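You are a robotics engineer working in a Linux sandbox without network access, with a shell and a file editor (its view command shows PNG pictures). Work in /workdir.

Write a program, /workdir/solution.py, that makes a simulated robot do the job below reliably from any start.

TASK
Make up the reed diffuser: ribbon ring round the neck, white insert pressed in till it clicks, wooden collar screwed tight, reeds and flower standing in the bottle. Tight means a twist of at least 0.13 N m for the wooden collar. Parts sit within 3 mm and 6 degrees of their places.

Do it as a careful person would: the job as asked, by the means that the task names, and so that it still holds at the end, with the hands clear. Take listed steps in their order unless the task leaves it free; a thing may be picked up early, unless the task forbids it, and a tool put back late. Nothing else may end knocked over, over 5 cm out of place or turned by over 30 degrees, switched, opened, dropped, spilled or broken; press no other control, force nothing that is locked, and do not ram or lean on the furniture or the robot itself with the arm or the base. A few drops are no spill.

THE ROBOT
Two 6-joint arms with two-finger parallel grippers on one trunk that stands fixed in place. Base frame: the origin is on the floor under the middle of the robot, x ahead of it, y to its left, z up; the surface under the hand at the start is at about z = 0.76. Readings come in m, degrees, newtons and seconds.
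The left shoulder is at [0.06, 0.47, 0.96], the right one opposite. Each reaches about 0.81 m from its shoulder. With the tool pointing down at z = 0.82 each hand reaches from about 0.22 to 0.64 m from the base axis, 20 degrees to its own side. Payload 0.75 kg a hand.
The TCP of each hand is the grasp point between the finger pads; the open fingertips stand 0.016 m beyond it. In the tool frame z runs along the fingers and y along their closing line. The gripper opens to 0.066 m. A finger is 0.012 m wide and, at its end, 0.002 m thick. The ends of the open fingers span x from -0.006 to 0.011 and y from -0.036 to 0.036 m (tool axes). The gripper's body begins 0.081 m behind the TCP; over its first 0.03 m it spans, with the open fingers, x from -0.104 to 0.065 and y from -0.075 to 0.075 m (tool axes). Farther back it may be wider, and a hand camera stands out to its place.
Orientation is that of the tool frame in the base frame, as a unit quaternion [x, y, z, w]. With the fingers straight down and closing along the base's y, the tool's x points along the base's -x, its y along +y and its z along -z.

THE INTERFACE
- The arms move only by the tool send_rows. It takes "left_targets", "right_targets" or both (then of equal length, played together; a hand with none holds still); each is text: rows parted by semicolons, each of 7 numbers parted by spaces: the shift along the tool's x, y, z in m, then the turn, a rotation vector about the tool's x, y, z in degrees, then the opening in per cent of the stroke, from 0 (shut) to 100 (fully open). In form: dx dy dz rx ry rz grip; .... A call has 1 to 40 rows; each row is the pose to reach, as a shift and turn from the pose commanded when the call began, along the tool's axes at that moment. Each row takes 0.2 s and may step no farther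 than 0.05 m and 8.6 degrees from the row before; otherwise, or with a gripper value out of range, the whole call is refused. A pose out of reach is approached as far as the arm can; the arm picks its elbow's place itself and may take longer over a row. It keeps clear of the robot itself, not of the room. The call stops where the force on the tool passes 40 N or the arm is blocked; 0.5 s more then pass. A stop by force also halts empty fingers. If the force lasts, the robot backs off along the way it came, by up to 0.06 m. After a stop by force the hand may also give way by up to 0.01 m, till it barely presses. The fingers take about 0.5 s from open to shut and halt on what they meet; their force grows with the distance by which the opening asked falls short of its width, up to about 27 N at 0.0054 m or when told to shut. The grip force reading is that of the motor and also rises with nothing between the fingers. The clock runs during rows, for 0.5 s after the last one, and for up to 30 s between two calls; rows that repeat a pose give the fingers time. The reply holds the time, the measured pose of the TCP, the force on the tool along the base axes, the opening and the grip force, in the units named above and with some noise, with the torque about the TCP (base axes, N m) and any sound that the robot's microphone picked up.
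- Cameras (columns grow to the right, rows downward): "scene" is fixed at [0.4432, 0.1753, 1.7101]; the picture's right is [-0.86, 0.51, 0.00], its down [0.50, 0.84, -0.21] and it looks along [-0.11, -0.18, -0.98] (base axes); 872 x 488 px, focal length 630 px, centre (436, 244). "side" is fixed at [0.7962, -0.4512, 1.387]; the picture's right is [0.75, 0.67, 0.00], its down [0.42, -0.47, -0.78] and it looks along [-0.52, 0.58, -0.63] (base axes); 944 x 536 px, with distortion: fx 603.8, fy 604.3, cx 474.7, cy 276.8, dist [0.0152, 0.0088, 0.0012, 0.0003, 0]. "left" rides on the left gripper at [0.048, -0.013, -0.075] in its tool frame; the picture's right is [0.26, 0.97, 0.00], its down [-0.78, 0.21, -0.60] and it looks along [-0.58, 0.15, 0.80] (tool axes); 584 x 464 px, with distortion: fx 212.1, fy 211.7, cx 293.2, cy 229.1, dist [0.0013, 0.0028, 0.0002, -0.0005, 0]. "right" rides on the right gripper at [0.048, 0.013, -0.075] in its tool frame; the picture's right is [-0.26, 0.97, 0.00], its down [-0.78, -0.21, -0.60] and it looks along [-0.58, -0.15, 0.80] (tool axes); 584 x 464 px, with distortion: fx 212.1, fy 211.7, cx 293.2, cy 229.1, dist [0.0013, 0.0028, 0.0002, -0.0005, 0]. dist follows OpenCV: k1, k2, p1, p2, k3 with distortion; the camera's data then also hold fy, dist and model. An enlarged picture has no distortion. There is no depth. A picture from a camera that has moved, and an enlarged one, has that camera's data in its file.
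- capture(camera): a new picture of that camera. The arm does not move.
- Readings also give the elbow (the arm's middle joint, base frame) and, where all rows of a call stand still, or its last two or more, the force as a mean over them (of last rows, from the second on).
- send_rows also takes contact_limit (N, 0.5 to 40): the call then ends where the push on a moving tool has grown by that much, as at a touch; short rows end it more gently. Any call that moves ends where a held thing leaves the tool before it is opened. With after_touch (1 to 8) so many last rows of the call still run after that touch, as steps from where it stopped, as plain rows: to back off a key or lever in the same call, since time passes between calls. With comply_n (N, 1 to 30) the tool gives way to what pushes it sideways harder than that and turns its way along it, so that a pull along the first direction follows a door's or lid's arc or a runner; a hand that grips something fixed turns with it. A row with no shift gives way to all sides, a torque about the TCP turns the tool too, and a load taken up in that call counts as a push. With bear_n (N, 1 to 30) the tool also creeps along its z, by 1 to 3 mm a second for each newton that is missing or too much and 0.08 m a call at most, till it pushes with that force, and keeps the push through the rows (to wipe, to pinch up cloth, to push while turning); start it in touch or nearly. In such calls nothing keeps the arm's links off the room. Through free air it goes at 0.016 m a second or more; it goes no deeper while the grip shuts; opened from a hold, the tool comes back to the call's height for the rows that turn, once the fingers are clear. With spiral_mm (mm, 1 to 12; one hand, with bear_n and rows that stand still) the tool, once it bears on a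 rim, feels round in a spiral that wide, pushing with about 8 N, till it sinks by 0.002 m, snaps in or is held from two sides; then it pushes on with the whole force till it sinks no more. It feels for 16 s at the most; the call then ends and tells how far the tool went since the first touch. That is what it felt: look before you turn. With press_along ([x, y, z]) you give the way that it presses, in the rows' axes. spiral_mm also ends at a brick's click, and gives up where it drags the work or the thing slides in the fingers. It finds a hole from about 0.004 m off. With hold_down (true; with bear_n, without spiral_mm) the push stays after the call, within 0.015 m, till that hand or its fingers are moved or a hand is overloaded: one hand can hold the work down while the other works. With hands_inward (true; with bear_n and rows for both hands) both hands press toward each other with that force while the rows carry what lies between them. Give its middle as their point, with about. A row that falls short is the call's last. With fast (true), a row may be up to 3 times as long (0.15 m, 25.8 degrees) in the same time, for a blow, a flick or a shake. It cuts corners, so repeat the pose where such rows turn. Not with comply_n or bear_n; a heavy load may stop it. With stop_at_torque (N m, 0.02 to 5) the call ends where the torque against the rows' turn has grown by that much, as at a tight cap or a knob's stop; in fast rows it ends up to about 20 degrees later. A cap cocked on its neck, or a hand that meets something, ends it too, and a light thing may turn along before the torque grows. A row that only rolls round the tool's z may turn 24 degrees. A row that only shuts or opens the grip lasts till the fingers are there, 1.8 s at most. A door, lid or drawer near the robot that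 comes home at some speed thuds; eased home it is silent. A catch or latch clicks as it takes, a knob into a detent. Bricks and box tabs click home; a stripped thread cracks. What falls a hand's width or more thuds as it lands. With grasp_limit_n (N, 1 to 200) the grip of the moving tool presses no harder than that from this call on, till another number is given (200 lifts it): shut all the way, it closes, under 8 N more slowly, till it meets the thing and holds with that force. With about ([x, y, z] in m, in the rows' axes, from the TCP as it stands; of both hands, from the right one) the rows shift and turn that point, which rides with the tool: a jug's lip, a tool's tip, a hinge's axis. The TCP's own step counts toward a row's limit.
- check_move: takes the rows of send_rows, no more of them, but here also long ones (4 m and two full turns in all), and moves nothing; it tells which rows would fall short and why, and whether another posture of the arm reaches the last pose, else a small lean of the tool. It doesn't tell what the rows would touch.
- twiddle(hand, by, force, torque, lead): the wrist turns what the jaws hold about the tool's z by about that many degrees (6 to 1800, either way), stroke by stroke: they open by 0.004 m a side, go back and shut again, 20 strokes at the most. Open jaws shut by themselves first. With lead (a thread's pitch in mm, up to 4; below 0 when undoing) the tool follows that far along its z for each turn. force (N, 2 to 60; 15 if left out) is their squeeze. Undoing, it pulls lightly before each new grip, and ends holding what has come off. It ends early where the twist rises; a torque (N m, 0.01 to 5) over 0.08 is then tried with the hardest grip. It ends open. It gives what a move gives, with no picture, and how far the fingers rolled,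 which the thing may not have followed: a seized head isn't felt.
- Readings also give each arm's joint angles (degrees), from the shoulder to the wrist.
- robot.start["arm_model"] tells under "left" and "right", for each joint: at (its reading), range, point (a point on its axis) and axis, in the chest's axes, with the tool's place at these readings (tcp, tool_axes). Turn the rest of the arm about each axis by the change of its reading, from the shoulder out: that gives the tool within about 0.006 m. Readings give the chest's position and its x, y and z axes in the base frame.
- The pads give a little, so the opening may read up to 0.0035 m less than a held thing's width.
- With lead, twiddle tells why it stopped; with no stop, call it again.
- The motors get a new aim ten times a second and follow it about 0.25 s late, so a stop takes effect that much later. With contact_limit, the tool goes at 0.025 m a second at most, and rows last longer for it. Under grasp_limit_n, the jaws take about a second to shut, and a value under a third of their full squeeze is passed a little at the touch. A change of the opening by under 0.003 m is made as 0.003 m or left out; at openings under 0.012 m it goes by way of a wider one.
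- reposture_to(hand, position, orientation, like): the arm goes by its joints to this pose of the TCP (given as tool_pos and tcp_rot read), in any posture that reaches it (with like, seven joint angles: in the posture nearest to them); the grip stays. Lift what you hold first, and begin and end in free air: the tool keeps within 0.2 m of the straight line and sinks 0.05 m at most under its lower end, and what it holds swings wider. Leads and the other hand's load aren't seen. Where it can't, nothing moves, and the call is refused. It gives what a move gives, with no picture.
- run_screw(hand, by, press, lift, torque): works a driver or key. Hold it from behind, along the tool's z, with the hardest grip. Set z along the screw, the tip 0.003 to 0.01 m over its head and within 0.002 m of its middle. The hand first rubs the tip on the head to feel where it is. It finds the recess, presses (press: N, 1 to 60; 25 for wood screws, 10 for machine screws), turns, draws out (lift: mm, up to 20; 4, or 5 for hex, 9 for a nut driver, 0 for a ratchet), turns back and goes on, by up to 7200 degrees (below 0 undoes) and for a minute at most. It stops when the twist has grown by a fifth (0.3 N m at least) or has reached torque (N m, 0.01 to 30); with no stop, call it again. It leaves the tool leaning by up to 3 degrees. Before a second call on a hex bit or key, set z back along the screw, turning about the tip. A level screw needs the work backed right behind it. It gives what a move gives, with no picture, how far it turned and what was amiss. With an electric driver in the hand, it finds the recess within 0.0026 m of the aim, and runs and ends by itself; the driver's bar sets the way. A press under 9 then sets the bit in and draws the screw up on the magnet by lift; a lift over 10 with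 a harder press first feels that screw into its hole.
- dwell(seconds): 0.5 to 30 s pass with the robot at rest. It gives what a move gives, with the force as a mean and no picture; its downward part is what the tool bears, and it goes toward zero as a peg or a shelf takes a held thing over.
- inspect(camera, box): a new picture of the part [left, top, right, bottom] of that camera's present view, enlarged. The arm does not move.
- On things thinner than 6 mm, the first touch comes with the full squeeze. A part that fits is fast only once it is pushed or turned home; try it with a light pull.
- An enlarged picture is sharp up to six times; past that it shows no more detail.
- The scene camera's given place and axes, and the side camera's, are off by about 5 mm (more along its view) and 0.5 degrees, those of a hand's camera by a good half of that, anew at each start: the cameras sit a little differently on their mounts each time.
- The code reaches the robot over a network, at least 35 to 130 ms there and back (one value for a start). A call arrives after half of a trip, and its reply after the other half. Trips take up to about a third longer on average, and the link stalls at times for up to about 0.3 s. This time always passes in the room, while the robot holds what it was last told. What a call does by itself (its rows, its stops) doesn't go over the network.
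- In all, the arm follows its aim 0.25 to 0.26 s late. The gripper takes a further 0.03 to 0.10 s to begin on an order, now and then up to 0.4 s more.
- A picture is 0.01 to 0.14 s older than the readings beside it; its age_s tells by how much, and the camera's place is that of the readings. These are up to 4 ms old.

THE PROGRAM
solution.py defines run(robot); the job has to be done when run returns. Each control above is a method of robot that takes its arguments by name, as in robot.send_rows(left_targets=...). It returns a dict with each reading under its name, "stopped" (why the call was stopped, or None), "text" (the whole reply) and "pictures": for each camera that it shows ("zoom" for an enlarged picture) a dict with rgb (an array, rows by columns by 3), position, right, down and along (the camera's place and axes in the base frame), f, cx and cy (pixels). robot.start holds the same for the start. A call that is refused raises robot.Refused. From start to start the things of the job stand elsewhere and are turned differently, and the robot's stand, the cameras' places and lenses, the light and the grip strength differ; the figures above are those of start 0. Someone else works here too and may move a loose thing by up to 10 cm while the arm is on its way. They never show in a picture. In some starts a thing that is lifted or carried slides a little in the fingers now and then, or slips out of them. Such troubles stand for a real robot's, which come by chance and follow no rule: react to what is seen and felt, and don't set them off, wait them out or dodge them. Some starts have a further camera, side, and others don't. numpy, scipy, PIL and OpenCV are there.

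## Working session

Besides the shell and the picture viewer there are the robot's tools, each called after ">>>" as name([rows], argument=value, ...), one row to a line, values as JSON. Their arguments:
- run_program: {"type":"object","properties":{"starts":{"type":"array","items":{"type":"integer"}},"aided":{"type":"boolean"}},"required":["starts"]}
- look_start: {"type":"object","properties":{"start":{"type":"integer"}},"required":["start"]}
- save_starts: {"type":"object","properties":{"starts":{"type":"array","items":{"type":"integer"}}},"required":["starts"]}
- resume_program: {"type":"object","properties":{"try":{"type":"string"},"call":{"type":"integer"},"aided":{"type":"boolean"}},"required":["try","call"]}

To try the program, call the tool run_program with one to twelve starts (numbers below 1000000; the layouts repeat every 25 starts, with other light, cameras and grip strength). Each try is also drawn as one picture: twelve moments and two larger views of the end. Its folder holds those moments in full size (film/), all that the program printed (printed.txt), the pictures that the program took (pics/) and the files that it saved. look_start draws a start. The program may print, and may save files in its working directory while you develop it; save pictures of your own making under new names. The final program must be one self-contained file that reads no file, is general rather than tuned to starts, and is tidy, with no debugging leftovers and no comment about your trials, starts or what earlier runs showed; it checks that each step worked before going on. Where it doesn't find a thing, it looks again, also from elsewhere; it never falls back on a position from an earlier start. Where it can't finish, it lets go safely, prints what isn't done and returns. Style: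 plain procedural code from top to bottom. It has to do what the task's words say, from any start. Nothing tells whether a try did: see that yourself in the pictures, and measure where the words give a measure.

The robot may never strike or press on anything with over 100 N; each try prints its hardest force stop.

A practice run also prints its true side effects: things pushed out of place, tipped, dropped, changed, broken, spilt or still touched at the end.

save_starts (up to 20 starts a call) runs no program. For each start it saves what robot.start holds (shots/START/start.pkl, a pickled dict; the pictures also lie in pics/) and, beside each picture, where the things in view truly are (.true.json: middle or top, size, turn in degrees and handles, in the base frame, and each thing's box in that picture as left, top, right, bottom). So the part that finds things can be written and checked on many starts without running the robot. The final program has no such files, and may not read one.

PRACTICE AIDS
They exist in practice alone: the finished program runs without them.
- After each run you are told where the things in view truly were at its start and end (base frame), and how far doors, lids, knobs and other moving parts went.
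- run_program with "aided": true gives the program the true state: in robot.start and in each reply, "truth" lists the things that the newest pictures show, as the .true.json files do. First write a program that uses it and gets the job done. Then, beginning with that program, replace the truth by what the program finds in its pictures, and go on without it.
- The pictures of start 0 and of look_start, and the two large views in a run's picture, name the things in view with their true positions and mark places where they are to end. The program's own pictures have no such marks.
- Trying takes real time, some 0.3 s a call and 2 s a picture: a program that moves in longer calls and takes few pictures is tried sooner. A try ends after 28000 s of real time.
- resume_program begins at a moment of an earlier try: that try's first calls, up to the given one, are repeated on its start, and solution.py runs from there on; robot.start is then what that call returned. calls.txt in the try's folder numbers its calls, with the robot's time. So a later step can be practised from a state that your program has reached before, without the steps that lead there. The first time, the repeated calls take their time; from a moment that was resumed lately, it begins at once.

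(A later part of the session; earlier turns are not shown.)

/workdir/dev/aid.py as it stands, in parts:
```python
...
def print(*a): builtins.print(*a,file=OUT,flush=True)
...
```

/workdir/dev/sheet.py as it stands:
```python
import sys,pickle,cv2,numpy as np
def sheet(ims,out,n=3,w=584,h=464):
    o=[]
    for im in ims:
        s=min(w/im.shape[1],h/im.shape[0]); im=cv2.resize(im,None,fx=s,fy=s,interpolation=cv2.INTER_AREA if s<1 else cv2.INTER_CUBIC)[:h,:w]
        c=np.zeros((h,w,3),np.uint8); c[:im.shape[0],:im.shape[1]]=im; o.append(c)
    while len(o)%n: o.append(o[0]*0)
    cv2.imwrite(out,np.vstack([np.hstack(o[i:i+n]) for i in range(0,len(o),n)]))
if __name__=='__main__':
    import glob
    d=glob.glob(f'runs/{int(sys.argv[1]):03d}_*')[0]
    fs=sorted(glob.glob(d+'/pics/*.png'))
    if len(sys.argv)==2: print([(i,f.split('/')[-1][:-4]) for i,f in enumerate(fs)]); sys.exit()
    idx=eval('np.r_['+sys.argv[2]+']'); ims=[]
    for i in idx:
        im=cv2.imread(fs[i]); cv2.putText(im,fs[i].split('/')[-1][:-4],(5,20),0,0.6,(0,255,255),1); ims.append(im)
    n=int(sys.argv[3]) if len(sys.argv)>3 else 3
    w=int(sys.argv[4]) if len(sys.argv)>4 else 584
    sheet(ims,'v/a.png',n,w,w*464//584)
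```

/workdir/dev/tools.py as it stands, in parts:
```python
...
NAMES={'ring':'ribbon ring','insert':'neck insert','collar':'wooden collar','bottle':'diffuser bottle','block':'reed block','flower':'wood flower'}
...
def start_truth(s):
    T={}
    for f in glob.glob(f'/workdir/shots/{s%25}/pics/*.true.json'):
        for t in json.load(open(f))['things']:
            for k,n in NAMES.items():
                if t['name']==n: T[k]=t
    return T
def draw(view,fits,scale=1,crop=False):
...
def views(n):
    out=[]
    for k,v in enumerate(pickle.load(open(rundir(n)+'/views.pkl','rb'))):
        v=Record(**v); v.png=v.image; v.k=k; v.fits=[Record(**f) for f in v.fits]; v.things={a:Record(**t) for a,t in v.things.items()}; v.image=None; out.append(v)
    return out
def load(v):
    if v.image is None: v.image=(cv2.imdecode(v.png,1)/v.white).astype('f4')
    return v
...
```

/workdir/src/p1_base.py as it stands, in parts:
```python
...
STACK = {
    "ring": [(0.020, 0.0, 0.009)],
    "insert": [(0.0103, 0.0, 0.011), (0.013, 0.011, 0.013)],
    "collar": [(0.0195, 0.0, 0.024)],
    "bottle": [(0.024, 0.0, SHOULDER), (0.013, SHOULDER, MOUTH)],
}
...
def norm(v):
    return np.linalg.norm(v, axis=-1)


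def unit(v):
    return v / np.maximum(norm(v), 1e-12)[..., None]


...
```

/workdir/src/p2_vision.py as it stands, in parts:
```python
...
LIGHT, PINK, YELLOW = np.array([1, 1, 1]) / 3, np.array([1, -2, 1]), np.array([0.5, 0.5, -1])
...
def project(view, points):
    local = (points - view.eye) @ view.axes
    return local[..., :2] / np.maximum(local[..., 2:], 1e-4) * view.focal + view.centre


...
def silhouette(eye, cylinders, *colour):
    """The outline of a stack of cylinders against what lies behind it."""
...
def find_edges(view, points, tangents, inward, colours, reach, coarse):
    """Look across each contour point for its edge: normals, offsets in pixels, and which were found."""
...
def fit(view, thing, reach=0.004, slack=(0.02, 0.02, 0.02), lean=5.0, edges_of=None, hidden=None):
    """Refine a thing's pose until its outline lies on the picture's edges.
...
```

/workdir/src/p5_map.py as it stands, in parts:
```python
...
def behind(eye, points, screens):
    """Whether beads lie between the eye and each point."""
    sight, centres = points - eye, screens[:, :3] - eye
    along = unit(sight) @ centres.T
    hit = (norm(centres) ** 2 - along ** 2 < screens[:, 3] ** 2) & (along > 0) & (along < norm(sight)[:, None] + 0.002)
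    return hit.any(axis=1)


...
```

```bash
cd /workdir && cat src/p5_map.py dev/dbg.py dev/tools.py dev/show.py dev/x2.py
```

```text
# ---------------------------------------------------------------- looking, and calibrating by what is seen

SCENE_ERRORS = np.array([0.005, 0.005, 0.008, 0.008, 0.008, 0.008])
GOOD_MATCH = {"ring": 0.6, "insert": 0.75, "collar": 0.7, "bottle": 0.5, "block": 0.45}
LANDMARKS = ("ring", "insert", "collar", "bottle")


def scene_pose(cell, errors):
    eye, axes = camera_frame(cell.cameras["scene"])
    return eye + errors[:3], spin(errors[3:]) @ axes


def lens(cell, arm, pose=None):
    """The geometry of a hand's camera, or with no arm the scene camera's, without a picture."""
    picture = cell.cameras[arm.side if arm else "scene"]
    eye, axes = camera_on_tool(arm, *(pose or tool_pose(arm)), arm.errors) if arm else scene_pose(cell, cell.scene_errors)
    return Record(eye=eye, axes=axes, focal=np.full(2, picture["f"]), centre=np.array([picture["cx"], picture["cy"]]),
                  size=np.array(picture["rgb"].shape[1::-1]))


def look(cell, arm=None, points=None, spare=0.0):
    """A view from a hand's camera or the scene camera, enlarged to show some points if they are given."""
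    camera, wide = arm.side if arm else "scene", lens(cell, arm)
    box = None
    if points is not None:
        points = np.atleast_2d(points)
        pixels = np.clip(project(wide, points), 0, wide.size)
        half = np.ptp(pixels, axis=0) / 2 + spare * wide.focal / norm(points - wide.eye).min()
        half = wide.size * np.clip(np.max(half / wide.size), 1 / 12, 0.5)
        middle = np.clip((pixels.min(axis=0) + pixels.max(axis=0)) / 2, half, wide.size - half)
        box = [int(round(value)) for value in np.r_[middle - half, middle + half]] if half[0] < 0.45 * wide.size[0] else None
    if box:
        picture = cell.robot.inspect(camera=camera, box=box)["pictures"]["zoom"]
    else:
        picture = cell.robot.capture(camera=camera)["pictures"][camera]
    if arm:
        eye, axes = camera_frame(picture)
        arm.read_axes = axes @ arm.mount[1].T
        arm.read_place = eye - arm.read_axes @ arm.mount[0]
        wide = lens(cell, arm)
    view = make_view(picture, wide.eye, wide.axes)
    view.arm = arm
    view.screens = np.vstack([placed(finger_beads(each.opening), *tool_pose(each)) if each is arm else arm_now(each)
                              for each in cell.arms])
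    dbg_look(cell, view)  #DBG
    return view


def behind(eye, points, screens):
    """Whether beads lie between the eye and each point."""
    sight, centres = points - eye, screens[:, :3] - eye
    along = unit(sight) @ centres.T
    hit = (norm(centres) ** 2 - along ** 2 < screens[:, 3] ** 2) & (along > 0) & (along < norm(sight)[:, None] + 0.002)
    return hit.any(axis=1)


def refit(cell, view, thing, screens=(), **options):
    """Fit a thing in a view, leaving out what the arms and the given things hide."""
    screens = np.vstack([view.screens, thing_beads(screens)])
    found = fit(view, thing, hidden=lambda points: behind(view.eye, points, screens), **options)
    found.good = found.match >= GOOD_MATCH[thing.name] and found.count >= 25
    dbg_fit(cell, view, found)  #DBG
    return found


def others_than(cell, name):
    held = [carried(arm) for arm in cell.arms if arm.load is not None]
    return [thing for thing in list(cell.things.values()) + held if thing.name not in (name, "bag", "reed", "flower")]


def locate(cell, view, name, near, radius, lean=1.0):
    """A thing's pose on the table within radius of a place, or None."""
    size = radius + (0.09 if name == "block" else 0.045)
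    screens = others_than(cell, name) if lean < 2 else ()
    for guess in spot(view, name, table_grid(near[:2] - size, near[:2] + size)):
        if np.abs(guess.place - near)[:2].max() < radius:
            found = refit(cell, view, guess, screens, reach=0.006, lean=lean)
            if found.count:
                found = refit(cell, view, Record(name=name, place=found.place, axes=turn(2, heading(found.axes[:, 0]))),
                              screens, reach=0.0025, lean=lean)
            if found.good and abs(found.place[2] - TABLE) < 0.02 + 0.1 * norm(found.place - view.eye):
                return found
    return None


def on_table(view, found):
    """A fitted thing, set upright and slid along its line of sight to stand on the table."""
    middle = 0.5 * (BLOCK[2] if found.name == "block" else STACK[found.name][-1][2])
    sight = found.place + middle * found.axes[:, 2] - view.eye
    place = view.eye + sight * (TABLE + middle - view.eye[2]) / sight[2] - middle * Z
    return Record(name=found.name, place=place, axes=turn(2, heading(found.axes[:, 0])))


def add_sighting(cell, view, found, thing):
    """Keep where a camera saw the middle of a thing, for the calibration."""
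    middle = 0.5 * STACK[thing.name][-1][2]
    local = (found.place + middle * found.axes[:, 2] - view.eye) @ view.axes
    pixel = norm(local) / view.focal[0]
    deep = norm(local) * (0.004 + 0.6 * pixel / (2 * STACK[thing.name][0][0]))
    spread = np.eye(3) * (0.0005 ** 2 + (0.4 * pixel) ** 2) + np.outer(unit(local), unit(local)) * deep ** 2
    arm = view.arm
    cell.sightings.append(Record(arm=arm, thing=thing, middle=middle, local=local,
                                 weight=np.linalg.cholesky(np.linalg.inv(spread * (4 if thing.name == "bottle" else 1))).T,
                                 reading=(arm.joints, arm.read_place, arm.read_axes) if arm else None))


def calibrate(cell):
    """Find the errors of the arms and cameras, and the places of things, that agree best with all sightings."""
    things = list({id(seen.thing): seen.thing for seen in cell.sightings}.values())
    spreads = np.r_[ARM_ERRORS, ARM_ERRORS, SCENE_ERRORS]
    groups = []
    for index, arm in enumerate(cell.arms + [None]):
        own = [seen for seen in cell.sightings if seen.arm is arm]
        if own:
            groups.append(Record(
                arm=arm, errors=slice(index * len(ARM_ERRORS), (index + 1) * len(ARM_ERRORS)),
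                which=[[id(thing) for thing in things].index(id(seen.thing)) for seen in own],
                height=np.array([seen.thing.place[2] + seen.middle for seen in own]),
                local=np.array([seen.local for seen in own]), weight=np.array([seen.weight for seen in own]),
                reading=[np.array(part) for part in zip(*[seen.reading for seen in own])] if arm else None))

    def misfit(values):
        errors, places = values[:len(spreads)] * spreads, values[len(spreads):].reshape(-1, 2) * 0.01
        parts = [values[:len(spreads)]]
        for group in groups:
            own = errors[group.errors]
            eye, axes = camera_on_tool(group.arm, *true_frame(group.arm, *group.reading, own), own) if group.arm \
                else scene_pose(cell, own)
            local = ((np.c_[places[group.which], group.height] - eye)[:, None] @ axes)[:, 0]
            off = (group.weight @ (local - group.local)[..., None])[..., 0]
            size = np.maximum(norm(off), 1e-6)[:, None]
            parts.append((off / size * np.sqrt(np.log1p((size / softness) ** 2)) * softness).ravel())
        return np.concatenate(parts)

    values = np.r_[np.r_[cell.arms[0].errors, cell.arms[1].errors, cell.scene_errors] / spreads,
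                   np.ravel([thing.place[:2] for thing in things]) / 0.01]
    for softness in (12, 2.5):
        values = least_squares(misfit, values, max_nfev=12).x
    errors = values[:len(spreads)] * spreads
    cell.arms[0].errors, cell.arms[1].errors, cell.scene_errors = np.split(errors, [len(ARM_ERRORS), 2 * len(ARM_ERRORS)])
    for thing, place in zip(things, values[len(spreads):].reshape(-1, 2) * 0.01):
        thing.place = np.r_[place, thing.place[2]]
    dbg_calibration(cell, misfit(values)[len(spreads):].reshape(-1, 3))  #DBG


def set_thing(cell, thing):
    """Put a thing on the map. A block comes with a reed in every hole that may still hold one."""
    cell.things[thing.name] = thing
    if thing.name == "block":
        for index in cell.full_holes:
            cell.things[index] = Record(name="reed", place=thing.place + thing.axes @ REED_HOLES[index] + 0.004 * Z, axes=np.eye(3))


def note_bag(cell, view):
    """The gift bag is the one tall thing near the work; its teal bow gives it away."""
    pixels = project(view, cell.bag_grid)
    rgb = sample(view.image, pixels)
    cell.bag_votes += [(rgb[..., 2] > 1.5 * rgb[..., 0] + 0.08) & (rgb[..., 1] > 1.3 * rgb[..., 0]), in_view(view, pixels)]
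    score = cv2.blur(cell.bag_votes[0] / (cell.bag_votes[1] + 0.5), (7, 7))
    if score.max() > 0.2:
        place = cell.bag_grid.reshape(-1, 3)[np.argmax(score)]
        cell.things["bag"] = Record(name="bag", place=np.array([place[0] + 0.03, place[1], TABLE]), axes=np.eye(3))


def survey(cell, names):
    """Look for things from the scene camera and map them; gives the names of those that it doesn't find."""
    view, missing = look(cell), []
    for name in names:
        known = cell.things.pop(name, None)
        found = None
        for guess in spot(view, name, table_grid()):
            close = look(cell, None, guess.place + [0 * Z, 0.1 * Z * (name == "bottle")], 0.09 if name == "block" else 0.05)
            found = locate(cell, close, name, guess.place, 0.012, lean=2.0)
            if found:
                break
        if found:
            thing = on_table(close, found)
            if known and name in LANDMARKS and norm(thing.place - known.place) < 0.004:
                thing = known
            elif name in LANDMARKS:
                add_sighting(cell, close, found, thing)
            set_thing(cell, thing)
        else:
            missing.append(name)
    return missing


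def viewpoints(cell, arm, targets, count):
    """Postures high over the table, as unlike each other as can be, from which a hand's camera sees the targets."""
    random, tries = cell.random, 1500
    place = np.c_[random.uniform(0.2, 0.48, tries), targets[:, 1].mean() + random.uniform(-0.3, 0.3, tries),
                  random.uniform(1.0, 1.14, tries)]
    over = random.random(tries) < 0.4
    axes = tool_axes(heading(place - arm.shoulder) + random.uniform(-45, 45, tries),
                     np.where(over, random.uniform(25, 85, tries), random.uniform(0, 40, tries)),
                     180 * over + random.uniform(-80, 80, tries))
    joints = joints_for(arm, place, axes)
    joints = joints[(range_left(joints) > 4) & (np.abs(joints[:, 3]) < 90)][:400]
    hand = hand_beads(arm.opening, arm.load)
    centres, _ = arm_beads(arm, joints, hand)
    joints = joints[(clearance(arm, joints, hand, obstacles(cell, arm)) > 0.055) & (centres[..., 0].max(axis=1) < 0.56)]
    seen = []
    for pose in zip(*links(arm, joints)[2:]):
        view = lens(cell, arm, pose)
        free = ~behind(view.eye, targets, placed(finger_beads(arm.opening) + [0, 0, 0, 0.008], *pose))
        seen.append(np.sum(free & in_view(view, project(view, targets), 50) & (ray(view, project(view, targets))[:, 2] < -0.55)))
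    joints = joints[np.array(seen) >= min(np.percentile(seen, 70), 3)]
    scale = np.array([2, 2, 2, 1, 1.5, 0.6])
    chosen = [joints[np.argmin(norm((joints - arm.joints) * scale))]]
    while len(chosen) < count:
        chosen.append(joints[np.argmax(norm((joints[:, None] - np.array(chosen)) * scale).min(axis=1))])
    return sorted(chosen, key=lambda posture: posture[5])


def calibrate_arm(cell, arm):
    """Look at the mapped parts from several postures and learn where this arm and its camera truly are."""
    names = [name for name in LANDMARKS if name in cell.things]
    for joints in viewpoints(cell, arm, np.array([cell.things[name].place for name in names]), 7):
        travel(cell, arm, joints, margin=0.05)
        view = look(cell, arm)
        note_bag(cell, view)
        for name in names:
            thing = cell.things[name]
            if in_view(view, project(view, thing.place), 15):
                found = locate(cell, view, name, thing.place, 0.06, lean=3.0)
                if found:
                    add_sighting(cell, view, found, thing)
        calibrate(cell)
    park(cell, arm)


def make_cell(robot):
    grid = table_grid((0.45, -0.45), (0.85, 0.45))[::6, ::6] + 0.99 * Z
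    return Record(robot=robot, cameras=robot.start["pictures"], arms=[make_arm(robot.start, side) for side in ("left", "right")],
                  random=np.random.default_rng(0), things={}, sightings=[], scene_errors=np.zeros(6),
                  full_holes=list(range(len(REED_HOLES))), bag_grid=grid, bag_votes=np.zeros((2,) + grid.shape[:2]))


def get_ready(cell):
    """Clear the scene camera's view, map the table and calibrate both arms."""
    for arm in cell.arms:
        slide(cell, arm, max(1.12 - arm.read_place[2], 0) * Z, 0.03)
        travel(cell, arm, rest_posture(arm))
    note_bag(cell, look(cell))
    survey(cell, LANDMARKS + ("block",))
    for arm in cell.arms:
        calibrate_arm(cell, arm)
import pickle as _pk, time as _time
np.set_printoptions(precision=4,suppress=True,linewidth=220)
_OUT=open('out.txt','w'); _VIEWS=[]; _ST=Record(t=0,truth={},calls=0,reeds=[])
_N={'ribbon ring':'ring','neck insert':'insert','wooden collar':'collar','diffuser bottle':'bottle','reed block':'block','wood flower':'flower'}
def dbg(*a): print('%6.1f c%d'%(_ST.t,_ST.calls),*a,file=_OUT,flush=True)
def _truth(r):
    if 'truth' in r:
        reeds=[]
        for t in r['truth']:
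            if t['name']=='reed': reeds.append(t)
            if t['name'] in _N: _ST.truth[_N[t['name']]]=t
        if reeds: _ST.reeds=reeds
def dbg_wrap(robot):
    _truth(robot.start)
    def wrap(name):
        f=getattr(robot,name)
        def g(**k):
            r=f(**k); _ST.calls+=1; _truth(r); _ST.t=r.get('time_s',_ST.t); return r
        return g
    return Record(start=robot.start,Refused=robot.Refused,**{n:wrap(n) for n in('send_rows','capture','inspect','reposture_to','twiddle','dwell')})
def dbg_reply(cell,arm,r):
    extra=[l for l in r['text'].split('\n') if not l.startswith(('left_','right_','chest','right joints','left joints','truth','time_s'))]
    if extra: dbg('   TEXT',arm.side,' | '.join(extra)[:400])
def true_place(name):
    t=_ST.truth.get(name)
    if t is None: return None
    c=np.array(t['centre'],float)
    if name=='ring': c=c+turn(2,t['yaw'])@[0,0.003,0]
    return c-Z*t['size'][2]/2
def dbg_true(*names):
    for n in names:
        if n=='reed': dbg('   TRUE reeds',[(t['centre'],t['tilt']) for t in _ST.reeds])
        elif n in _ST.truth: dbg('   TRUE',n,true_place(n) if n!='flower' else _ST.truth[n]['centre'],'yaw',_ST.truth[n]['yaw'],'tilt',_ST.truth[n]['tilt'])
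def dbg_look(cell,v):
    v.index=len(_VIEWS); v.fits=[]
    a=v.arm
    _VIEWS.append(dict(t=_ST.t,call=_ST.calls,image=np.round(v.image*v.white).astype('u1'),white=v.white,eye=v.eye,axes=v.axes,focal=v.focal,centre=v.centre,size=v.size,screens=v.screens,
        cam=a.side if a else 'scene',tool=tool_pose(a) if a else None,opening=a.opening if a else None,fits=v.fits,truth=dict(_ST.truth),reeds=list(_ST.reeds),things={k:dict(name=t.name,place=t.place,axes=t.axes) for k,t in cell.things.items()}))
def dbg_fit(cell,v,f):
    v.fits.append({k:x for k,x in vars(f).items() if k in('name','place','axes','match','count','debug','good')})
def dbg_calibration(cell,res):
    e=[(t.place-true_place(k))[:2]*1000 for k,t in cell.things.items() if k in LANDMARKS and true_place(k) is not None]
    dbg('   calib n',len(res),'res',np.percentile(norm(res),[50,90,100]).round(1),'err',np.round(e,1).tolist())
def dbg_state(cell):
    return dict(arms=[vars(a) for a in cell.arms],cell={k:v for k,v in vars(cell).items() if k not in('robot','arms','sightings')})
def dbg_mark(cell,tag):
    r=cell.robot; cell.robot=None
    _pk.dump(cell,open('cell_%s_%d.pkl'%(tag,_ST.calls),'wb')); cell.robot=r; dbg('MARK',tag)
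def dbg_end():
    for v in _VIEWS:
        v['image']=cv2.imencode('.png',v['image'],[cv2.IMWRITE_PNG_COMPRESSION,1])[1]
    _pk.dump(_VIEWS,open('views.pkl','wb'))
import pickle, json, glob, sys, os
sys.path.insert(0,'/workdir/dev')
from sheet import sheet
for f in sorted(glob.glob('/workdir/src/p*.py')): exec(compile(open(f).read(),f,'exec'))
np.set_printoptions(precision=4,suppress=True,linewidth=200)
NAMES={'ring':'ribbon ring','insert':'neck insert','collar':'wooden collar','bottle':'diffuser bottle','block':'reed block','flower':'wood flower'}
def rawview(p,white=None): return make_view(p,np.array(p['position']),np.c_[p['right'],p['down'],p['along']],white)
def loadpic(f):
    f=f.replace('.png','')
    p={k:(np.array(v) if isinstance(v,list) else v) for k,v in json.load(open(f+'.json')).items()}; p['rgb']=cv2.imread(f+'.png')[:,:,::-1]; return p
def start_truth(s):
    T={}
    for f in glob.glob(f'/workdir/shots/{s%25}/pics/*.true.json'):
        for t in json.load(open(f))['things']:
            for k,n in NAMES.items():
                if t['name']==n: T[k]=t
    return T
def draw(view,fits,scale=1,crop=False):
    im=np.clip(view.image[:,:,::-1]*190,0,255).astype('u1')
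    if crop:
        P=np.vstack([f.debug[0] for f in fits if hasattr(f,'debug')] or [view.size[None]/2]); P=np.clip(P,0,view.size-1)
        c=(P.min(0)+P.max(0))/2; r=max(np.ptp(P,axis=0).max()*0.6,15); scale=crop/2/r; o=c-r
    else: o=np.zeros(2)
    im=cv2.warpAffine(im,np.array([[scale,0,-o[0]*scale],[0,scale,-o[1]*scale]]),(crop,crop) if crop else tuple((view.size*scale).astype(int)),flags=cv2.INTER_CUBIC)
    for f in fits:
        if not hasattr(f,'debug'): continue
        for a,b,g,u in zip(*f.debug[:4]):
            cv2.circle(im,tuple(np.round(np.clip((a-o)*scale,-1e4,1e4)*16).astype(int)),18,(0,255,0) if g else (0,0,255) if u else (255,0,0),-1,cv2.LINE_AA,4)
    return im
def label(im,t):
    cv2.putText(im,t,(4,14),0,0.45,(0,0,0),3); cv2.putText(im,t,(4,14),0,0.45,(0,255,255),1); return im
def rundir(n): return glob.glob(f'/workdir/runs/{int(n):03d}_*')[0] if '_' not in str(n) else f'/workdir/runs/{n}'
def views(n):
    out=[]
    for k,v in enumerate(pickle.load(open(rundir(n)+'/views.pkl','rb'))):
        v=Record(**v); v.png=v.image; v.k=k; v.fits=[Record(**f) for f in v.fits]; v.things={a:Record(**t) for a,t in v.things.items()}; v.image=None; out.append(v)
    return out
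def load(v):
    if v.image is None: v.image=(cv2.imdecode(v.png,1)/v.white).astype('f4')
    return v
def lastfits(v): return list({f.name:f for f in v.fits}.values())
exec(open('/workdir/dev/tools.py').read())
V=views(sys.argv[1])
if len(sys.argv)==2:
    print(' '.join(f"{v.k}:{v.cam[0]}{int(v.focal[0])}@{v.call}"+''.join(f"[{f.name[:3]}{f.match:.2f}]" for f in lastfits(v)) for v in V)); sys.exit()
n=int(sys.argv[3]) if len(sys.argv)>3 else 3; w=int(sys.argv[4]) if len(sys.argv)>4 else 584
ims=[label(draw(load(V[i]),lastfits(V[i]) if len(sys.argv)<6 else []),f'{V[i].k} {V[i].cam} c{V[i].call} '+' '.join(f'{f.name} {f.match:.2f}' for f in lastfits(V[i]))) for i in eval('np.r_['+sys.argv[2]+']')]
sheet(ims,'v/a.png',n,w,w*464//584)
def vantage(cell,arm,target,dist,elev,bear=None):
    r=cell.random; n=3000
    b=r.uniform(-180,180,n) if bear is None else bear+r.uniform(-10,10,n)
    eye=target+dist*(turn(2,b)@turn(1,-elev))[:,:,0]
    axes=tool_axes(r.uniform(-180,180,n),r.uniform(0,90,n),r.choice([0,180],n)+r.uniform(-20,20,n))
    place=eye-axes@arm.mount[0]
    d=unit(((target-eye)[:,None]@(axes@arm.mount[1]))[:,0])
    ok=(d[:,2]>0.8)&(d[:,1]<-0.1)&(np.abs(d[:,0])<0.3)
    j=joints_for(arm,place,axes); j=j[ok&(range_left(j)>3)]
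    if not len(j): return None
    c=clearance(arm,j,hand_beads(arm.opening),obstacles(cell,arm)); j=j[c>0.012]
    if not len(j): return None
    return j[np.argmin(norm(j-arm.joints))]
def job(cell):
    arm=cell.arms[0]; b=cell.things['bottle']
    for elev,dist in((80,0.15),(60,0.15),(45,0.15),(30,0.15),(15,0.15),(0,0.16)):
        j=vantage(cell,arm,b.place+0.105*Z,dist,elev)
        if j is None: dbg('none',elev); continue
        travel(cell,arm,j)
        look(cell,arm,b.place+[0*Z,0.118*Z],0.03); look(cell,arm,b.place+0.105*Z,0.03)
```

View /workdir/start0/pics/000_side.png

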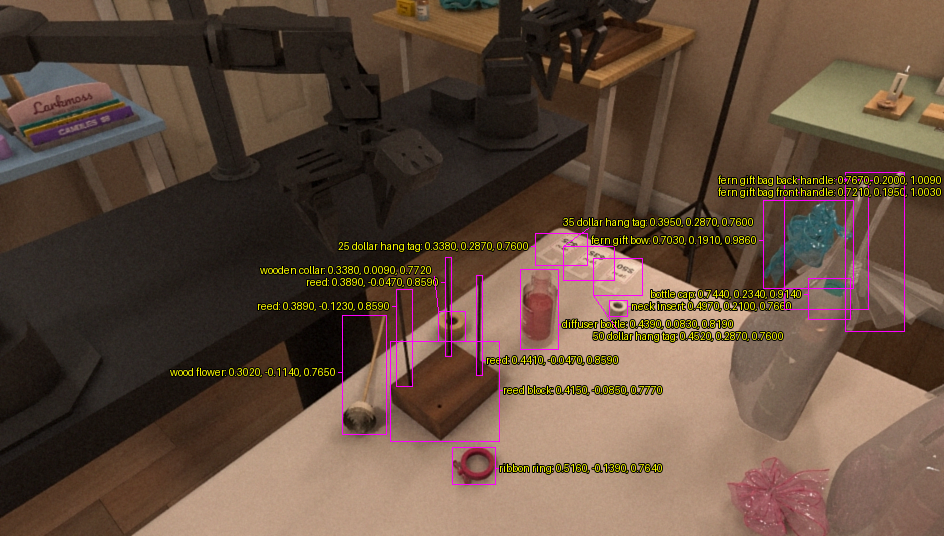

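```bash
cd /workdir && cat > /tmp/a.py <<'E'
exec(open('/workdir/dev/tools.py').read())
for s in range(20):
    T=start_truth(s)
    b=np.array(T['bottle']['centre'])
    dl=np.hypot(b[0]-.06,b[1]-.47); dr=np.hypot(b[0]-.06,b[1]+.47)
    print(s,'L%.2f R%.2f'%(dl,dr),' '.join('%s(%.2f,%.2f)'%(k[:3],*T[k]['centre'][:2]) for k in NAMES if k in T), 'fyaw',T['flower']['yaw'] if 'flower' in T else None)
E
python /tmp/a.py; cat shots/0/pics/000_scene.true.json | head -c 2500
```

```text
0 L0.54 R0.67 rin(0.52,-0.14) ins(0.50,0.21) col(0.34,0.01) bot(0.44,0.08) blo(0.41,-0.09) flo(0.30,-0.11) fyaw 39.0
1 L0.60 R0.53 rin(0.53,-0.13) ins(0.41,-0.12) col(0.40,0.26) bot(0.37,-0.04) blo(0.47,-0.02) flo(0.51,0.12) fyaw 81.0
2 L0.55 R0.67 rin(0.34,0.21) ins(0.39,-0.13) col(0.25,0.11) bot(0.44,0.08) blo(0.34,0.01) flo(0.45,0.25) fyaw -168.0
3 L0.55 R0.62 rin(0.56,-0.20) ins(0.52,0.17) col(0.58,-0.11) bot(0.41,0.05) blo(0.47,-0.14) flo(0.39,-0.22) fyaw 70.0
4 L0.58 R0.70 rin(0.33,0.23) ins(0.35,-0.01) col(0.36,-0.12) bot(0.49,0.09) blo(0.48,-0.07) flo(0.35,0.14) fyaw -101.0
5 L0.52 R0.63 rin(0.45,-0.18) ins(0.46,-0.09) col(0.44,0.14) bot(0.39,0.06) blo(0.33,-0.16) flo(0.27,0.03) fyaw 151.0
6 L0.48 R0.67 rin(0.44,0.24) ins(0.29,-0.08) col(0.35,0.19) bot(0.38,0.12) blo(0.44,-0.05) flo(0.45,0.02) fyaw 77.0
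7 L0.67 R0.54 rin(0.29,0.23) ins(0.27,0.06) col(0.38,0.05) bot(0.44,-0.08) blo(0.30,-0.05) flo(0.51,-0.21) fyaw -88.0
8 L0.50 R0.54 rin(0.33,0.16) ins(0.43,-0.13) col(0.42,0.06) bot(0.28,0.02) blo(0.32,-0.09) flo(0.30,-0.18) fyaw -135.0
9 L0.44 R0.63 rin(0.25,0.03) ins(0.38,0.06) col(0.26,0.18) bot(0.32,0.11) blo(0.37,-0.11) flo(0.24,-0.12) fyaw -168.0
10 L0.64 R0.63 rin(0.34,-0.03) ins(0.28,-0.04) col(0.29,-0.14) bot(0.48,-0.01) blo(0.44,-0.17) flo(0.58,-0.28) fyaw 151.0
11 L0.56 R0.65 rin(0.35,0.10) ins(0.29,0.05) col(0.47,0.15) bot(0.44,0.06) blo(0.39,-0.06) flo(0.43,-0.22) fyaw 118.0
12 L0.53 R0.58 rin(0.42,-0.09) ins(0.43,0.02) col(0.42,0.13) bot(0.36,0.03) blo(0.31,-0.08) flo(0.34,-0.20) fyaw -87.0
13 L0.51 R0.60 rin(0.39,-0.04) ins(0.41,-0.11) col(0.26,0.08) bot(0.36,0.05) blo(0.33,-0.15) flo(0.23,-0.18) fyaw 12.0
14 L0.60 R0.64 rin(0.47,0.10) ins(0.40,0.11) col(0.49,-0.09) bot(0.46,0.03) blo(0.38,-0.17) flo(0.33,-0.03) fyaw -42.0
15 L0.47 R0.67 rin(0.37,0.24) ins(0.58,0.15) col(0.57,0.07) bot(0.37,0.12) blo(0.46,0.09) flo(0.46,0.30) fyaw -165.0
16 L0.46 R0.62 rin(0.32,0.23) ins(0.47,-0.07) col(0.50,0.12) bot(0.32,0.10) blo(0.39,-0.03) flo(0.45,0.12) fyaw -153.0
17 L0.47 R0.56 rin(0.47,0.11) ins(0.39,0.04) col(0.45,0.04) bot(0.27,0.05) blo(0.38,-0.08) flo(0.40,-0.29) fyaw 70.0
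18 L0.70 R0.64 rin(0.46,0.24) ins(0.34,-0.09) col(0.46,0.15) bot(0.54,-0.04) blo(0.37,0.01) flo(0.55,0.15) fyaw 167.0
19 L0.69 R0.63 rin(0.34,-0.28) ins(0.53,0.03) col(0.42,-0.00) bot(0.52,-0.04) blo(0.42,-0.16) flo(0.51,-0.27) fyaw 163.0
{"time_s": 0.0, "things": [{"name": "diffuser bottle", "centre": [0.439, 0.083, 0.819], "size": [0.048, 0.048, 0.118], "yaw": -46.0, "tilt": 0, "foot_top_z": [0.76, 0.878], "box": [388, 290, 425, 329]}, {"name": "ribbon ring", "centre": [0.516, -0.139, 0.764], "size": [0.04, 0.046, 0.009], "yaw": -17.0, "tilt": 0, "foot_top_z": [0.76, 0.769], "box": [280, 199, 307, 229]}, {"name": "reed", "centre": [0.389, -0.047, 0.859], "size": [0.004, 0.004, 0.19], "yaw": -90.0, "tilt": 1, "foot_top_z": [0.764, 0.954], "box": [384, 187, 394, 219]}, {"name": "reed", "centre": [0.389, -0.123, 0.859], "size": [0.004, 0.004, 0.19], "yaw": -90.0, "tilt": 1, "foot_top_z": [0.764, 0.954], "box": [353, 135, 370, 179]}, {"name": "reed", "centre": [0.441, -0.047, 0.859], "size": [0.004, 0.004, 0.19], "yaw": -90.0, "tilt": 1, "foot_top_z": [0.764, 0.954], "box": [347, 208, 364, 236]}, {"name": "wood flower", "centre": [0.302, -0.114, 0.765], "size": [0.04, 0.04, 0.236], "yaw": 39.0, "tilt": 82, "foot_top_z": [0.725, 0.805], "box": [348, 123, 492, 186]}, {"name": "neck insert", "centre": [0.497, 0.21, 0.766], "size": [0.026, 0.026, 0.013], "yaw": -7.0, "tilt": 0, "foot_top_z": [0.76, 0.773], "box": [408, 400, 427, 419]}, {"name": "wooden collar", "centre": [0.338, 0.009, 0.772], "size": [0.039, 0.039, 0.024], "yaw": 29.0, "tilt": 0, "foot_top_z": [0.76, 0.784], "box": [429, 222, 455, 251]}, {"name": "reed block", "centre": [0.415, -0.085, 0.777], "size": [0.11, 0.09, 0.034], "yaw": -90.0, "tilt": 0, "foot_top_z": [0.76, 0.794], "box": [322, 161, 411, 256]}, {"name":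 "25 dollar hang tag", "centre": [0.338, 0.287, 0.76], "size": [0.04, 0.001, 0.094], "yaw": 177.0, "tilt": 90, "foot_top_z": [0.76, 0.761], "box": [512, 367, 566, 435]}, {"name": "35 dollar hang tag", "centre": [0.395, 0.287, 0.76], "size": [0.04, 0.001, 0.094], "yaw": 180.0, "tilt": 90, "foot_top_z": [0.76, 0.761], "box": [507, 431, 534, 456]}, {"name": "50 dollar hang tag", "centre": [0.452, 0.287, 0.76], "size": [0.04, 0.001, 0.094], "yaw": -177.0, "tilt": 90, "foot_top_z": [0.76, 0.761], "box": [442, 415, 501, 477]}, {"name": "fern gift bow", "centre": [0.703, 0.191, 0.986], "size": [0.092, 0.06, 0.13], "yaw": -88.0, "tilt": 2, "foot_top_z": [0.92, 1.052], "box": [190, 465, 270, 488]}, {"name": "fern gift bag front handle", "centre": [0.721, 0.195, 1.003], "size": [0.075, 0.041, 0.144], "yaw": -88.0, "tilt": 2, "foot_top_z": [0.93, 1.076]}, {"name": "fern gift bag back handle", "centre": [0.767, 0.2, 1.009], "size": 
```

```bash
cd /workdir && python dev/show.py 17 && python dev/show.py 17 "1,3,5,7,2,4" 3 520 raw
```

```text
0:l784@45 1:l1114@46 2:l639@48 3:l1123@49 4:l518@51 5:l1135@52 6:l409@54 7:l1099@55 8:l403@57 9:l1149@58 10:l388@60 11:l1237@61
```

View /workdir/v/a.png

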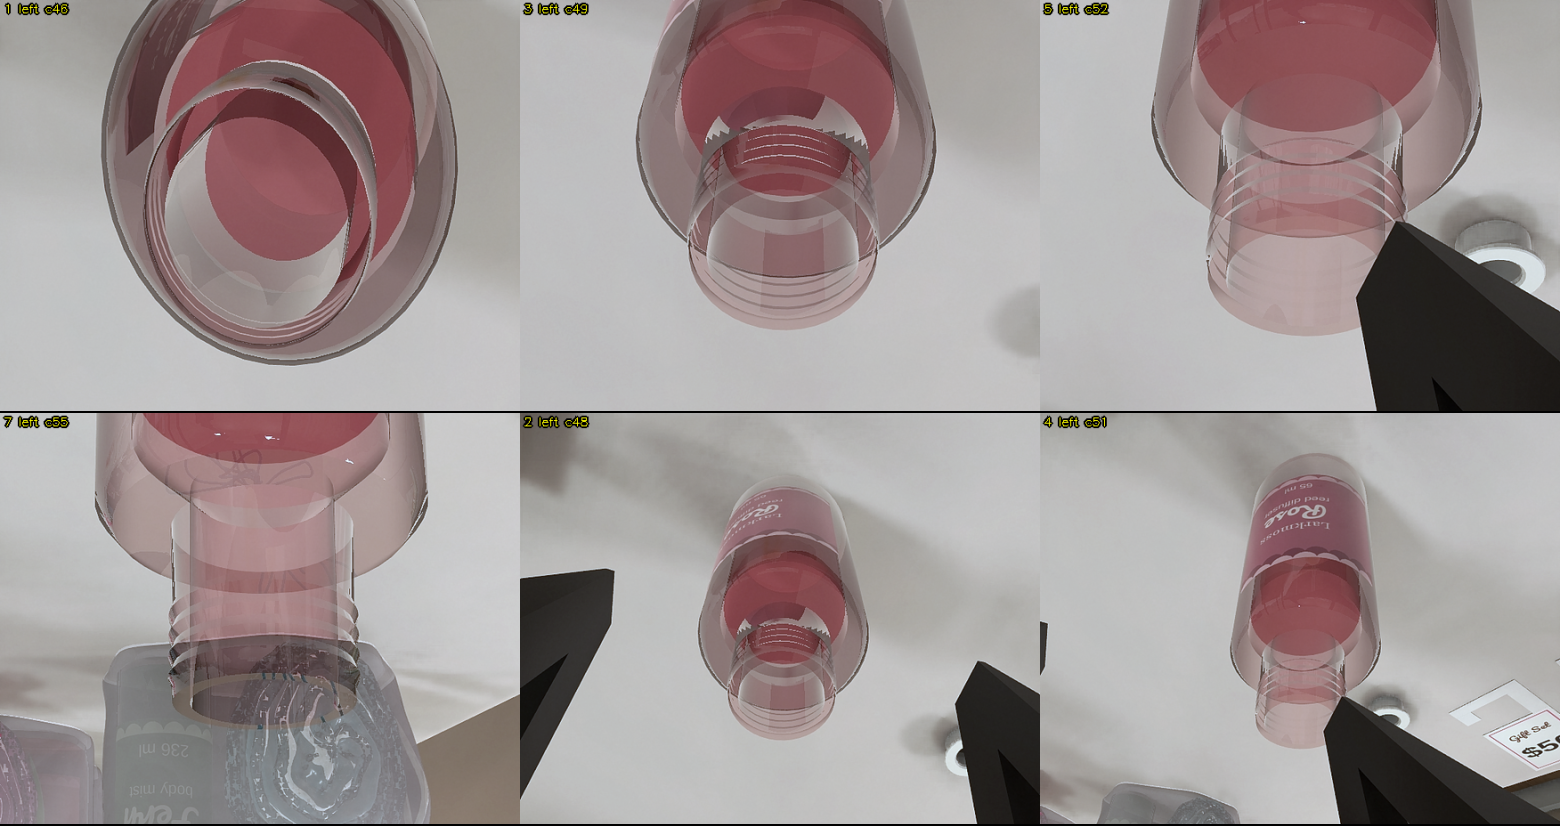

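```bash
cd /workdir && cat > /tmp/a.py <<'E'
exec(open('/workdir/dev/tools.py').read())
V=views(17)
STACK['bottle']=[(0.024,0,0.089),(0.0215,0.089,0.092),(0.0128,0.092,0.118)]
ims=[]
for ch,name in ((PINK,'pink'),(np.array([0.5,-1.5,0.5]),'mix'),(np.array([0,-1,0]),'green')):
  def eo(name,eye): return silhouette(eye,STACK['bottle'],ch,0.025,0.10)
  for k in (0,2,4,6,1,3,5,7):
    v=load(V[k]); b=v.things['bottle']
    hid=lambda p: behind(v.eye,p,v.screens)
    f=fit(v,b,reach=0.004,hidden=hid,lean=1); f=fit(v,f,reach=0.001,edges_of=eo,hidden=hid,lean=1)
    px,q,good,us,ed=f.debug
    P=f.place+ed[:,:3]@f.axes.T; sc=v.focal[0]/norm(P-v.eye)
    nrm=unit(project(v,P+1e-4*ed[:,6:9]@f.axes.T)-px)
    off=-np.sum((q-px)*nrm,1)/sc*1000
    def m(sel): sel=sel&us&(np.abs(off)<0.7); return '%5.2f/%.2f(%2d)'%(np.median(off[sel]),np.std(off[sel]),sel.sum()) if sel.sum()>3 else ' '*14
    z=ed[:,2]
    print(name,k,'%.2f'%f.match,((f.place+0.118*f.axes[:,2]-b.place-0.118*Z)*1000).round(1),f.axes[:2,2].round(3),'bot',m(z==0),'side',m((z>0)&(z<.088)),'sh',m(np.abs(z-.089)<1e-4),'sh2',m(np.abs(z-.092)<1e-4),'neck',m((z>.093)&(z<.104)),'thr',m((z>.105)&(z<.116)),'top',m(z>.1179))
    if name=='mix': ims.append(draw(v,[f],crop=500))
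sheet(ims,'v/a.png',4,450,450)
E
python /tmp/a.py
```

```text
pink 0 0.64 [-0.3  1.4 -4.3] [0.004 0.015] bot -0.24/0.40(17) side  0.01/0.20(81) sh  0.03/0.31(79) sh2                neck                thr                top               
pink 2 0.67 [-0.2  0.9 -0.1] [-0.004  0.002] bot  0.03/0.40(29) side -0.00/0.24(82) sh -0.08/0.30(35) sh2                neck                thr                top  0.01/0.03(51)
pink 4 0.66 [ 1.2  2.2 -1.2] [ 0.011 -0.001] bot  0.00/0.29(39) side -0.03/0.21(58) sh  0.09/0.36(31) sh2 -0.11/0.11( 4) neck                thr  0.21/0.43( 4) top  0.01/0.05(37)
pink 6 0.61 [ 0.4  0.8 -1. ] [-0.005 -0.005] bot  0.01/0.22(36) side  0.06/0.32(64) sh -0.07/0.25(18) sh2  0.06/0.18(20) neck                thr -0.03/0.29( 7) top -0.02/0.27(53)
pink 1 0.70 [ 0.2  1.6 -5.8] [-0.007  0.007] bot                side  0.06/0.16(42) sh  0.07/0.20(71) sh2                neck                thr                top               
pink 3 0.80 [-0.1  0.9  0. ] [0.003 0.004] bot                side  0.01/0.13(44) sh -0.02/0.20(36) sh2                neck                thr                top  0.01/0.03(51)
pink 5 0.83 [ 0.7  1.9 -0.7] [0.014 0.005] bot                side -0.03/0.12(21) sh  0.02/0.13(32) sh2 -0.01/0.05( 5) neck                thr  0.35/0.20( 4) top  0.01/0.03(37)
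pink 7 0.63 [-0.3  0.7 -0.2] [0.01  0.002] bot                side  0.25/0.26(11) sh -0.00/0.14(19) sh2 -0.02/0.04(21) neck  0.11/0.10( 4) thr  0.28/0.20( 9) top  0.03/0.12(53)
mix 0 0.70 [-0.3  1.1 -4.3] [0.004 0.01 ] bot -0.13/0.37(16) side  0.00/0.15(84) sh  0.02/0.31(80) sh2                neck                thr                top               
mix 2 0.80 [-0.3  0.9 -0. ] [-0.008 -0.001] bot -0.07/0.37(26) side  0.03/0.20(84) sh -0.19/0.13(36) sh2                neck                thr                top  0.01/0.04(49)
mix 4 0.76 [ 0.4  1.4 -0.5] [ 0.005 -0.005] bot -0.04/0.26(32) side -0.01/0.20(63) sh -0.02/0.09(32) sh2 -0.09/0.05( 5) neck                thr  0.46/0.39( 5) top  0.01/0.05(37)
mix 6 0.80 [-0.5  1.  -0.3] [-0.01  -0.001] bot -0.04/0.30(35) side  0.00/0.20(78) sh  0.02/0.09(20) sh2 -0.10/0.08(20) neck  0.30/0.04( 4) thr  0.55/0.36(10) top  0.03/0.32(52)
mix 1 0.81 [ 0.3  1.3 -5.8] [-0.006 -0.004] bot -0.07/0.05( 4) side  0.00/0.07(42) sh -0.00/0.18(69) sh2                neck                thr                top               
mix 3 0.99 [ 0.4  1.2 -0.6] [0.01  0.004] bot                side -0.01/0.11(44) sh -0.01/0.03(36) sh2                neck                thr                top  0.01/0.05(51)
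mix 5 0.93 [ 0.4  1.5 -0.4] [0.011 0.004] bot                side -0.00/0.04(21) sh -0.01/0.04(32) sh2  0.02/0.05( 5) neck                thr  0.22/0.23( 4) top  0.00/0.03(37)
mix 7 0.91 [ 0.2  0.9 -0.3] [0.014 0.004] bot                side -0.02/0.07(12) sh -0.00/0.05(19) sh2 -0.01/0.05(22) neck  0.23/0.23( 4) thr  0.19/0.18( 8) top  0.01/0.08(53)
green 0 0.84 [-0.3  1.1 -0.3] [-0.003  0.002] bot -0.05/0.39(16) side -0.00/0.17(84) sh -0.01/0.03(80) sh2                neck                thr                top               
green 2 0.76 [-0.3  0.9 -0. ] [-0.009 -0.002] bot -0.14/0.32(28) side -0.00/0.21(81) sh -0.22/0.13(36) sh2                neck                thr                top  0.01/0.03(49)
green 4 0.78 [ 0.4  1.3 -0.5] [ 0.004 -0.005] bot -0.02/0.24(29) side -0.01/0.22(68) sh -0.03/0.09(32) sh2 -0.07/0.05( 5) neck                thr  0.46/0.30( 5) top  0.01/0.04(37)
green 6 0.79 [-0.5  0.9 -0.2] [-0.01  -0.001] bot -0.04/0.29(35) side  0.01/0.20(78) sh  0.01/0.08(20) sh2 -0.11/0.08(20) neck  0.31/0.03( 4) thr  0.54/0.37(10) top  0.04/0.31(51)
green 1 1.00 [-0.2  0.9 -0.5] [-0.001  0.001] bot                side  0.00/0.05(42) sh -0.00/0.03(69) sh2                neck                thr                top               
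green 3 0.99 [ 0.4  1.2 -0.6] [0.01  0.004] bot                side -0.01/0.11(44) sh -0.01/0.03(36) sh2                neck                thr                top  0.01/0.05(51)
green 5 0.93 [ 0.3  1.5 -0.4] [0.011 0.003] bot                side -0.00/0.04(21) sh -0.01/0.04(32) sh2  0.03/0.06( 5) neck                thr  0.31/0.22( 5) top -0.00/0.03(37)
green 7 0.89 [ 0.2  0.9 -0.3] [0.014 0.004] bot                side -0.02/0.07(12) sh -0.00/0.05(19) sh2 -0.01/0.05(22) neck  0.28/0.06( 4) thr  0.11/0.20(10) top  0.01/0.08(53)
```

View /workdir/v/a.png

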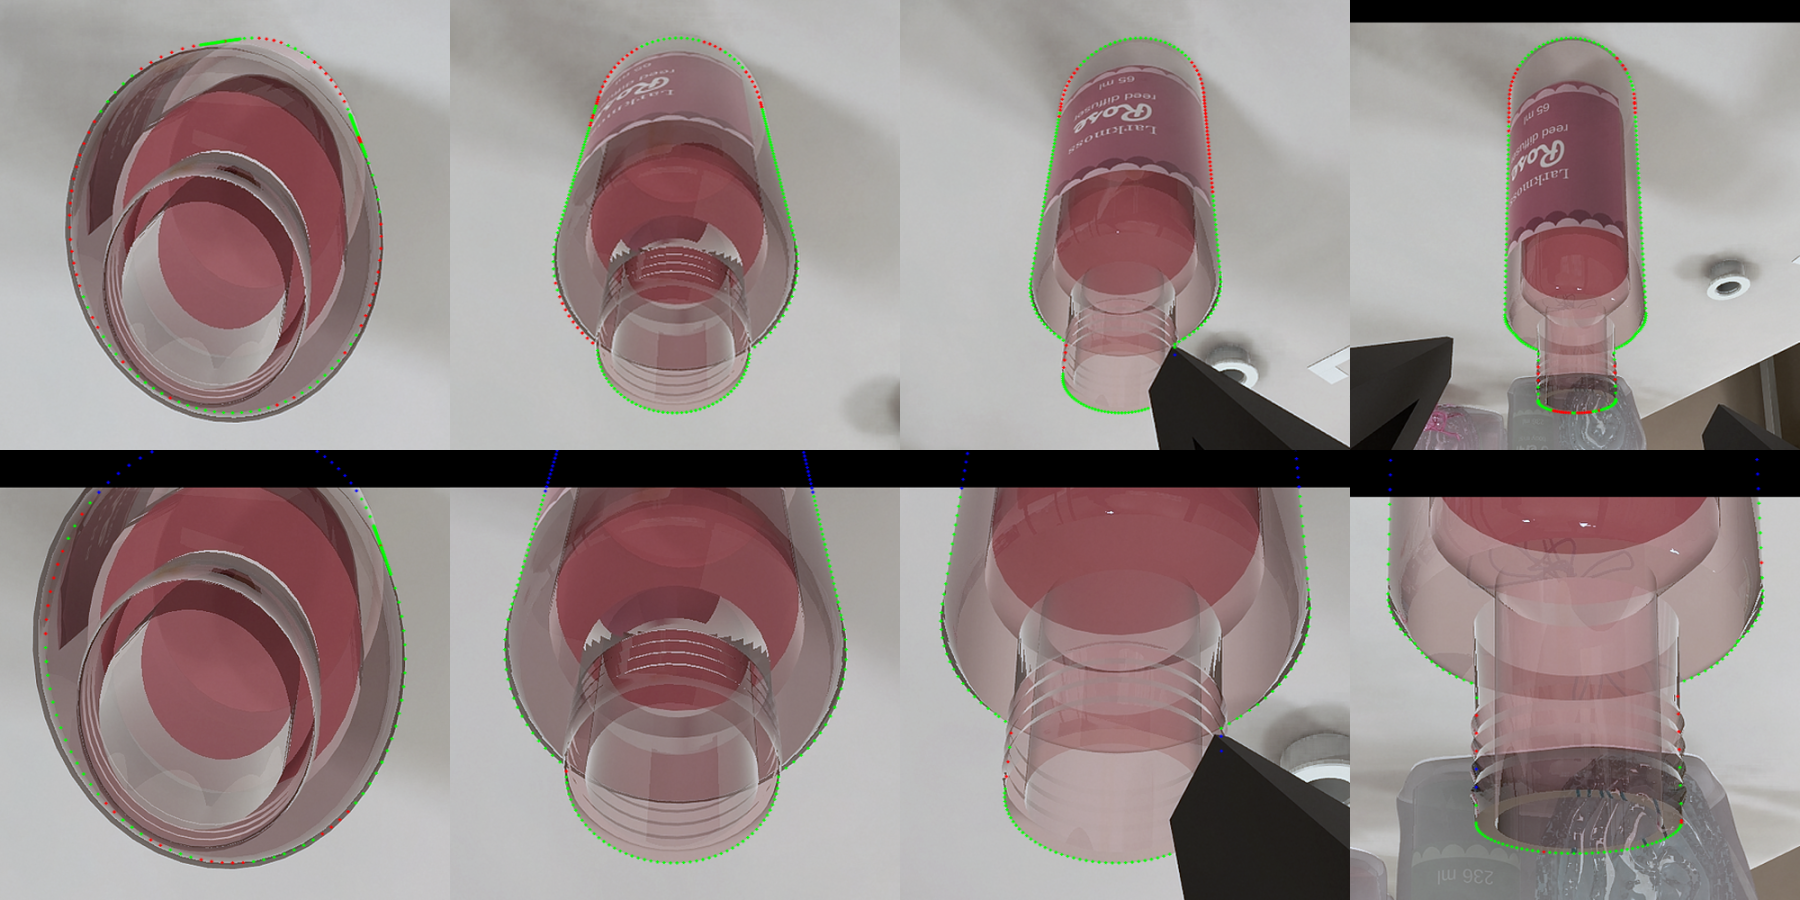

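```bash
cd /workdir && cat > /tmp/a.py <<'E'
exec(open('/workdir/dev/tools.py').read())
V=views(17)
STACK['bottle']=[(0.024,0,0.089),(0.0215,0.089,0.092),(0.0128,0.092,0.118)]
ch=np.array([0,-1,0])
def eo(name,eye):
    e=silhouette(eye,STACK['bottle'],ch,0.025,0.10); z=e[:,2]
    return e[(z>0.068)&(z<0.0925)|(z>0.117)|(z<0.008)&(z>0.001)]
for k in (2,4,6,8,10):
    v=load(V[k]); b=v.things['bottle']
    hid=lambda p: behind(v.eye,p,v.screens)
    f=fit(v,b,reach=0.004,hidden=hid,lean=1); f=fit(v,f,reach=0.001,edges_of=eo,hidden=hid,lean=1)
    ed=silhouette((v.eye-f.place)@f.axes,STACK['bottle'],ch,0.025,0.10)
    P=f.place+ed[:,:3]@f.axes.T; sc=v.focal[0]/norm(P-v.eye)
    n,off,found,us=find_edges(v,P,ed[:,3:6]@f.axes.T,ed[:,6:9]@f.axes.T,ed[:,9:],3,False)
    off=-off/sc*1000; z=ed[:,2]
    print(k,'%.2f'%f.match,((f.place+0.118*f.axes[:,2]-b.place-0.118*Z)*1000).round(1),f.axes[:2,2].round(3),'bot %.2f'%np.median(off[found&(z==0)]),' '.join('%d:%.2f'%(a,np.mean(off[found&(z>a/1000)&(z<=a/1000+.005)])) for a in range(0,88,5)))
E
python /tmp/a.py 2>/dev/null
```

```text
2 0.95 [ 0.2  1.1 -0.5] [0.006 0.001] bot 0.43 0:-0.49 5:-0.85 10:-0.63 15:-0.44 20:0.03 25:-0.70 30:-0.33 35:-0.47 40:-0.28 45:-0.12 50:-0.03 55:0.09 60:-0.12 65:-0.02 70:-0.02 75:-0.03 80:-0.01 85:-0.04
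4 0.94 [ 0.3  1.3 -0.4] [ 0.008 -0.001] bot -0.79 0:-0.06 5:0.07 10:-0.16 15:-0.81 20:-0.72 25:-0.59 30:-0.49 35:-0.41 40:-0.34 45:-0.28 50:-0.20 55:-0.19 60:-0.11 65:-0.09 70:-0.06 75:-0.04 80:-0.01 85:0.02
6 0.80 [ 0.2  1.  -0.3] [ 0.003 -0.003] bot -0.90 0:-1.22 5:-1.30 10:-0.57 15:-0.51 20:-0.19 25:-0.12 30:-0.13 35:-0.05 40:0.05 45:0.08 50:0.09 55:0.11 60:0.09 65:0.05 70:-0.04 75:-0.14 80:-0.09 85:0.04
8 0.79 [ 0.4  1.  -0.2] [-0.003 -0.008] bot -0.35 0:0.15 5:-0.70 10:-0.57 15:-0.58 20:0.04 25:0.17 30:-0.12 35:0.20 40:0.16 45:-0.07 50:0.10 55:0.06 60:-0.04 65:0.19 70:0.02 75:0.01 80:-0.04 85:0.06
10 0.88 [-0.3  1.4 -0.1] [0.007 0.002] bot -0.35 0:-0.79 5:-0.91 10:-0.73 15:-0.52 20:-0.37 25:-0.21 30:-0.19 35:-0.19 40:-0.18 45:-0.28 50:-0.10 55:-0.00 60:-0.14 65:0.24 70:-0.10 75:-0.09 80:0.01 85:0.38
```

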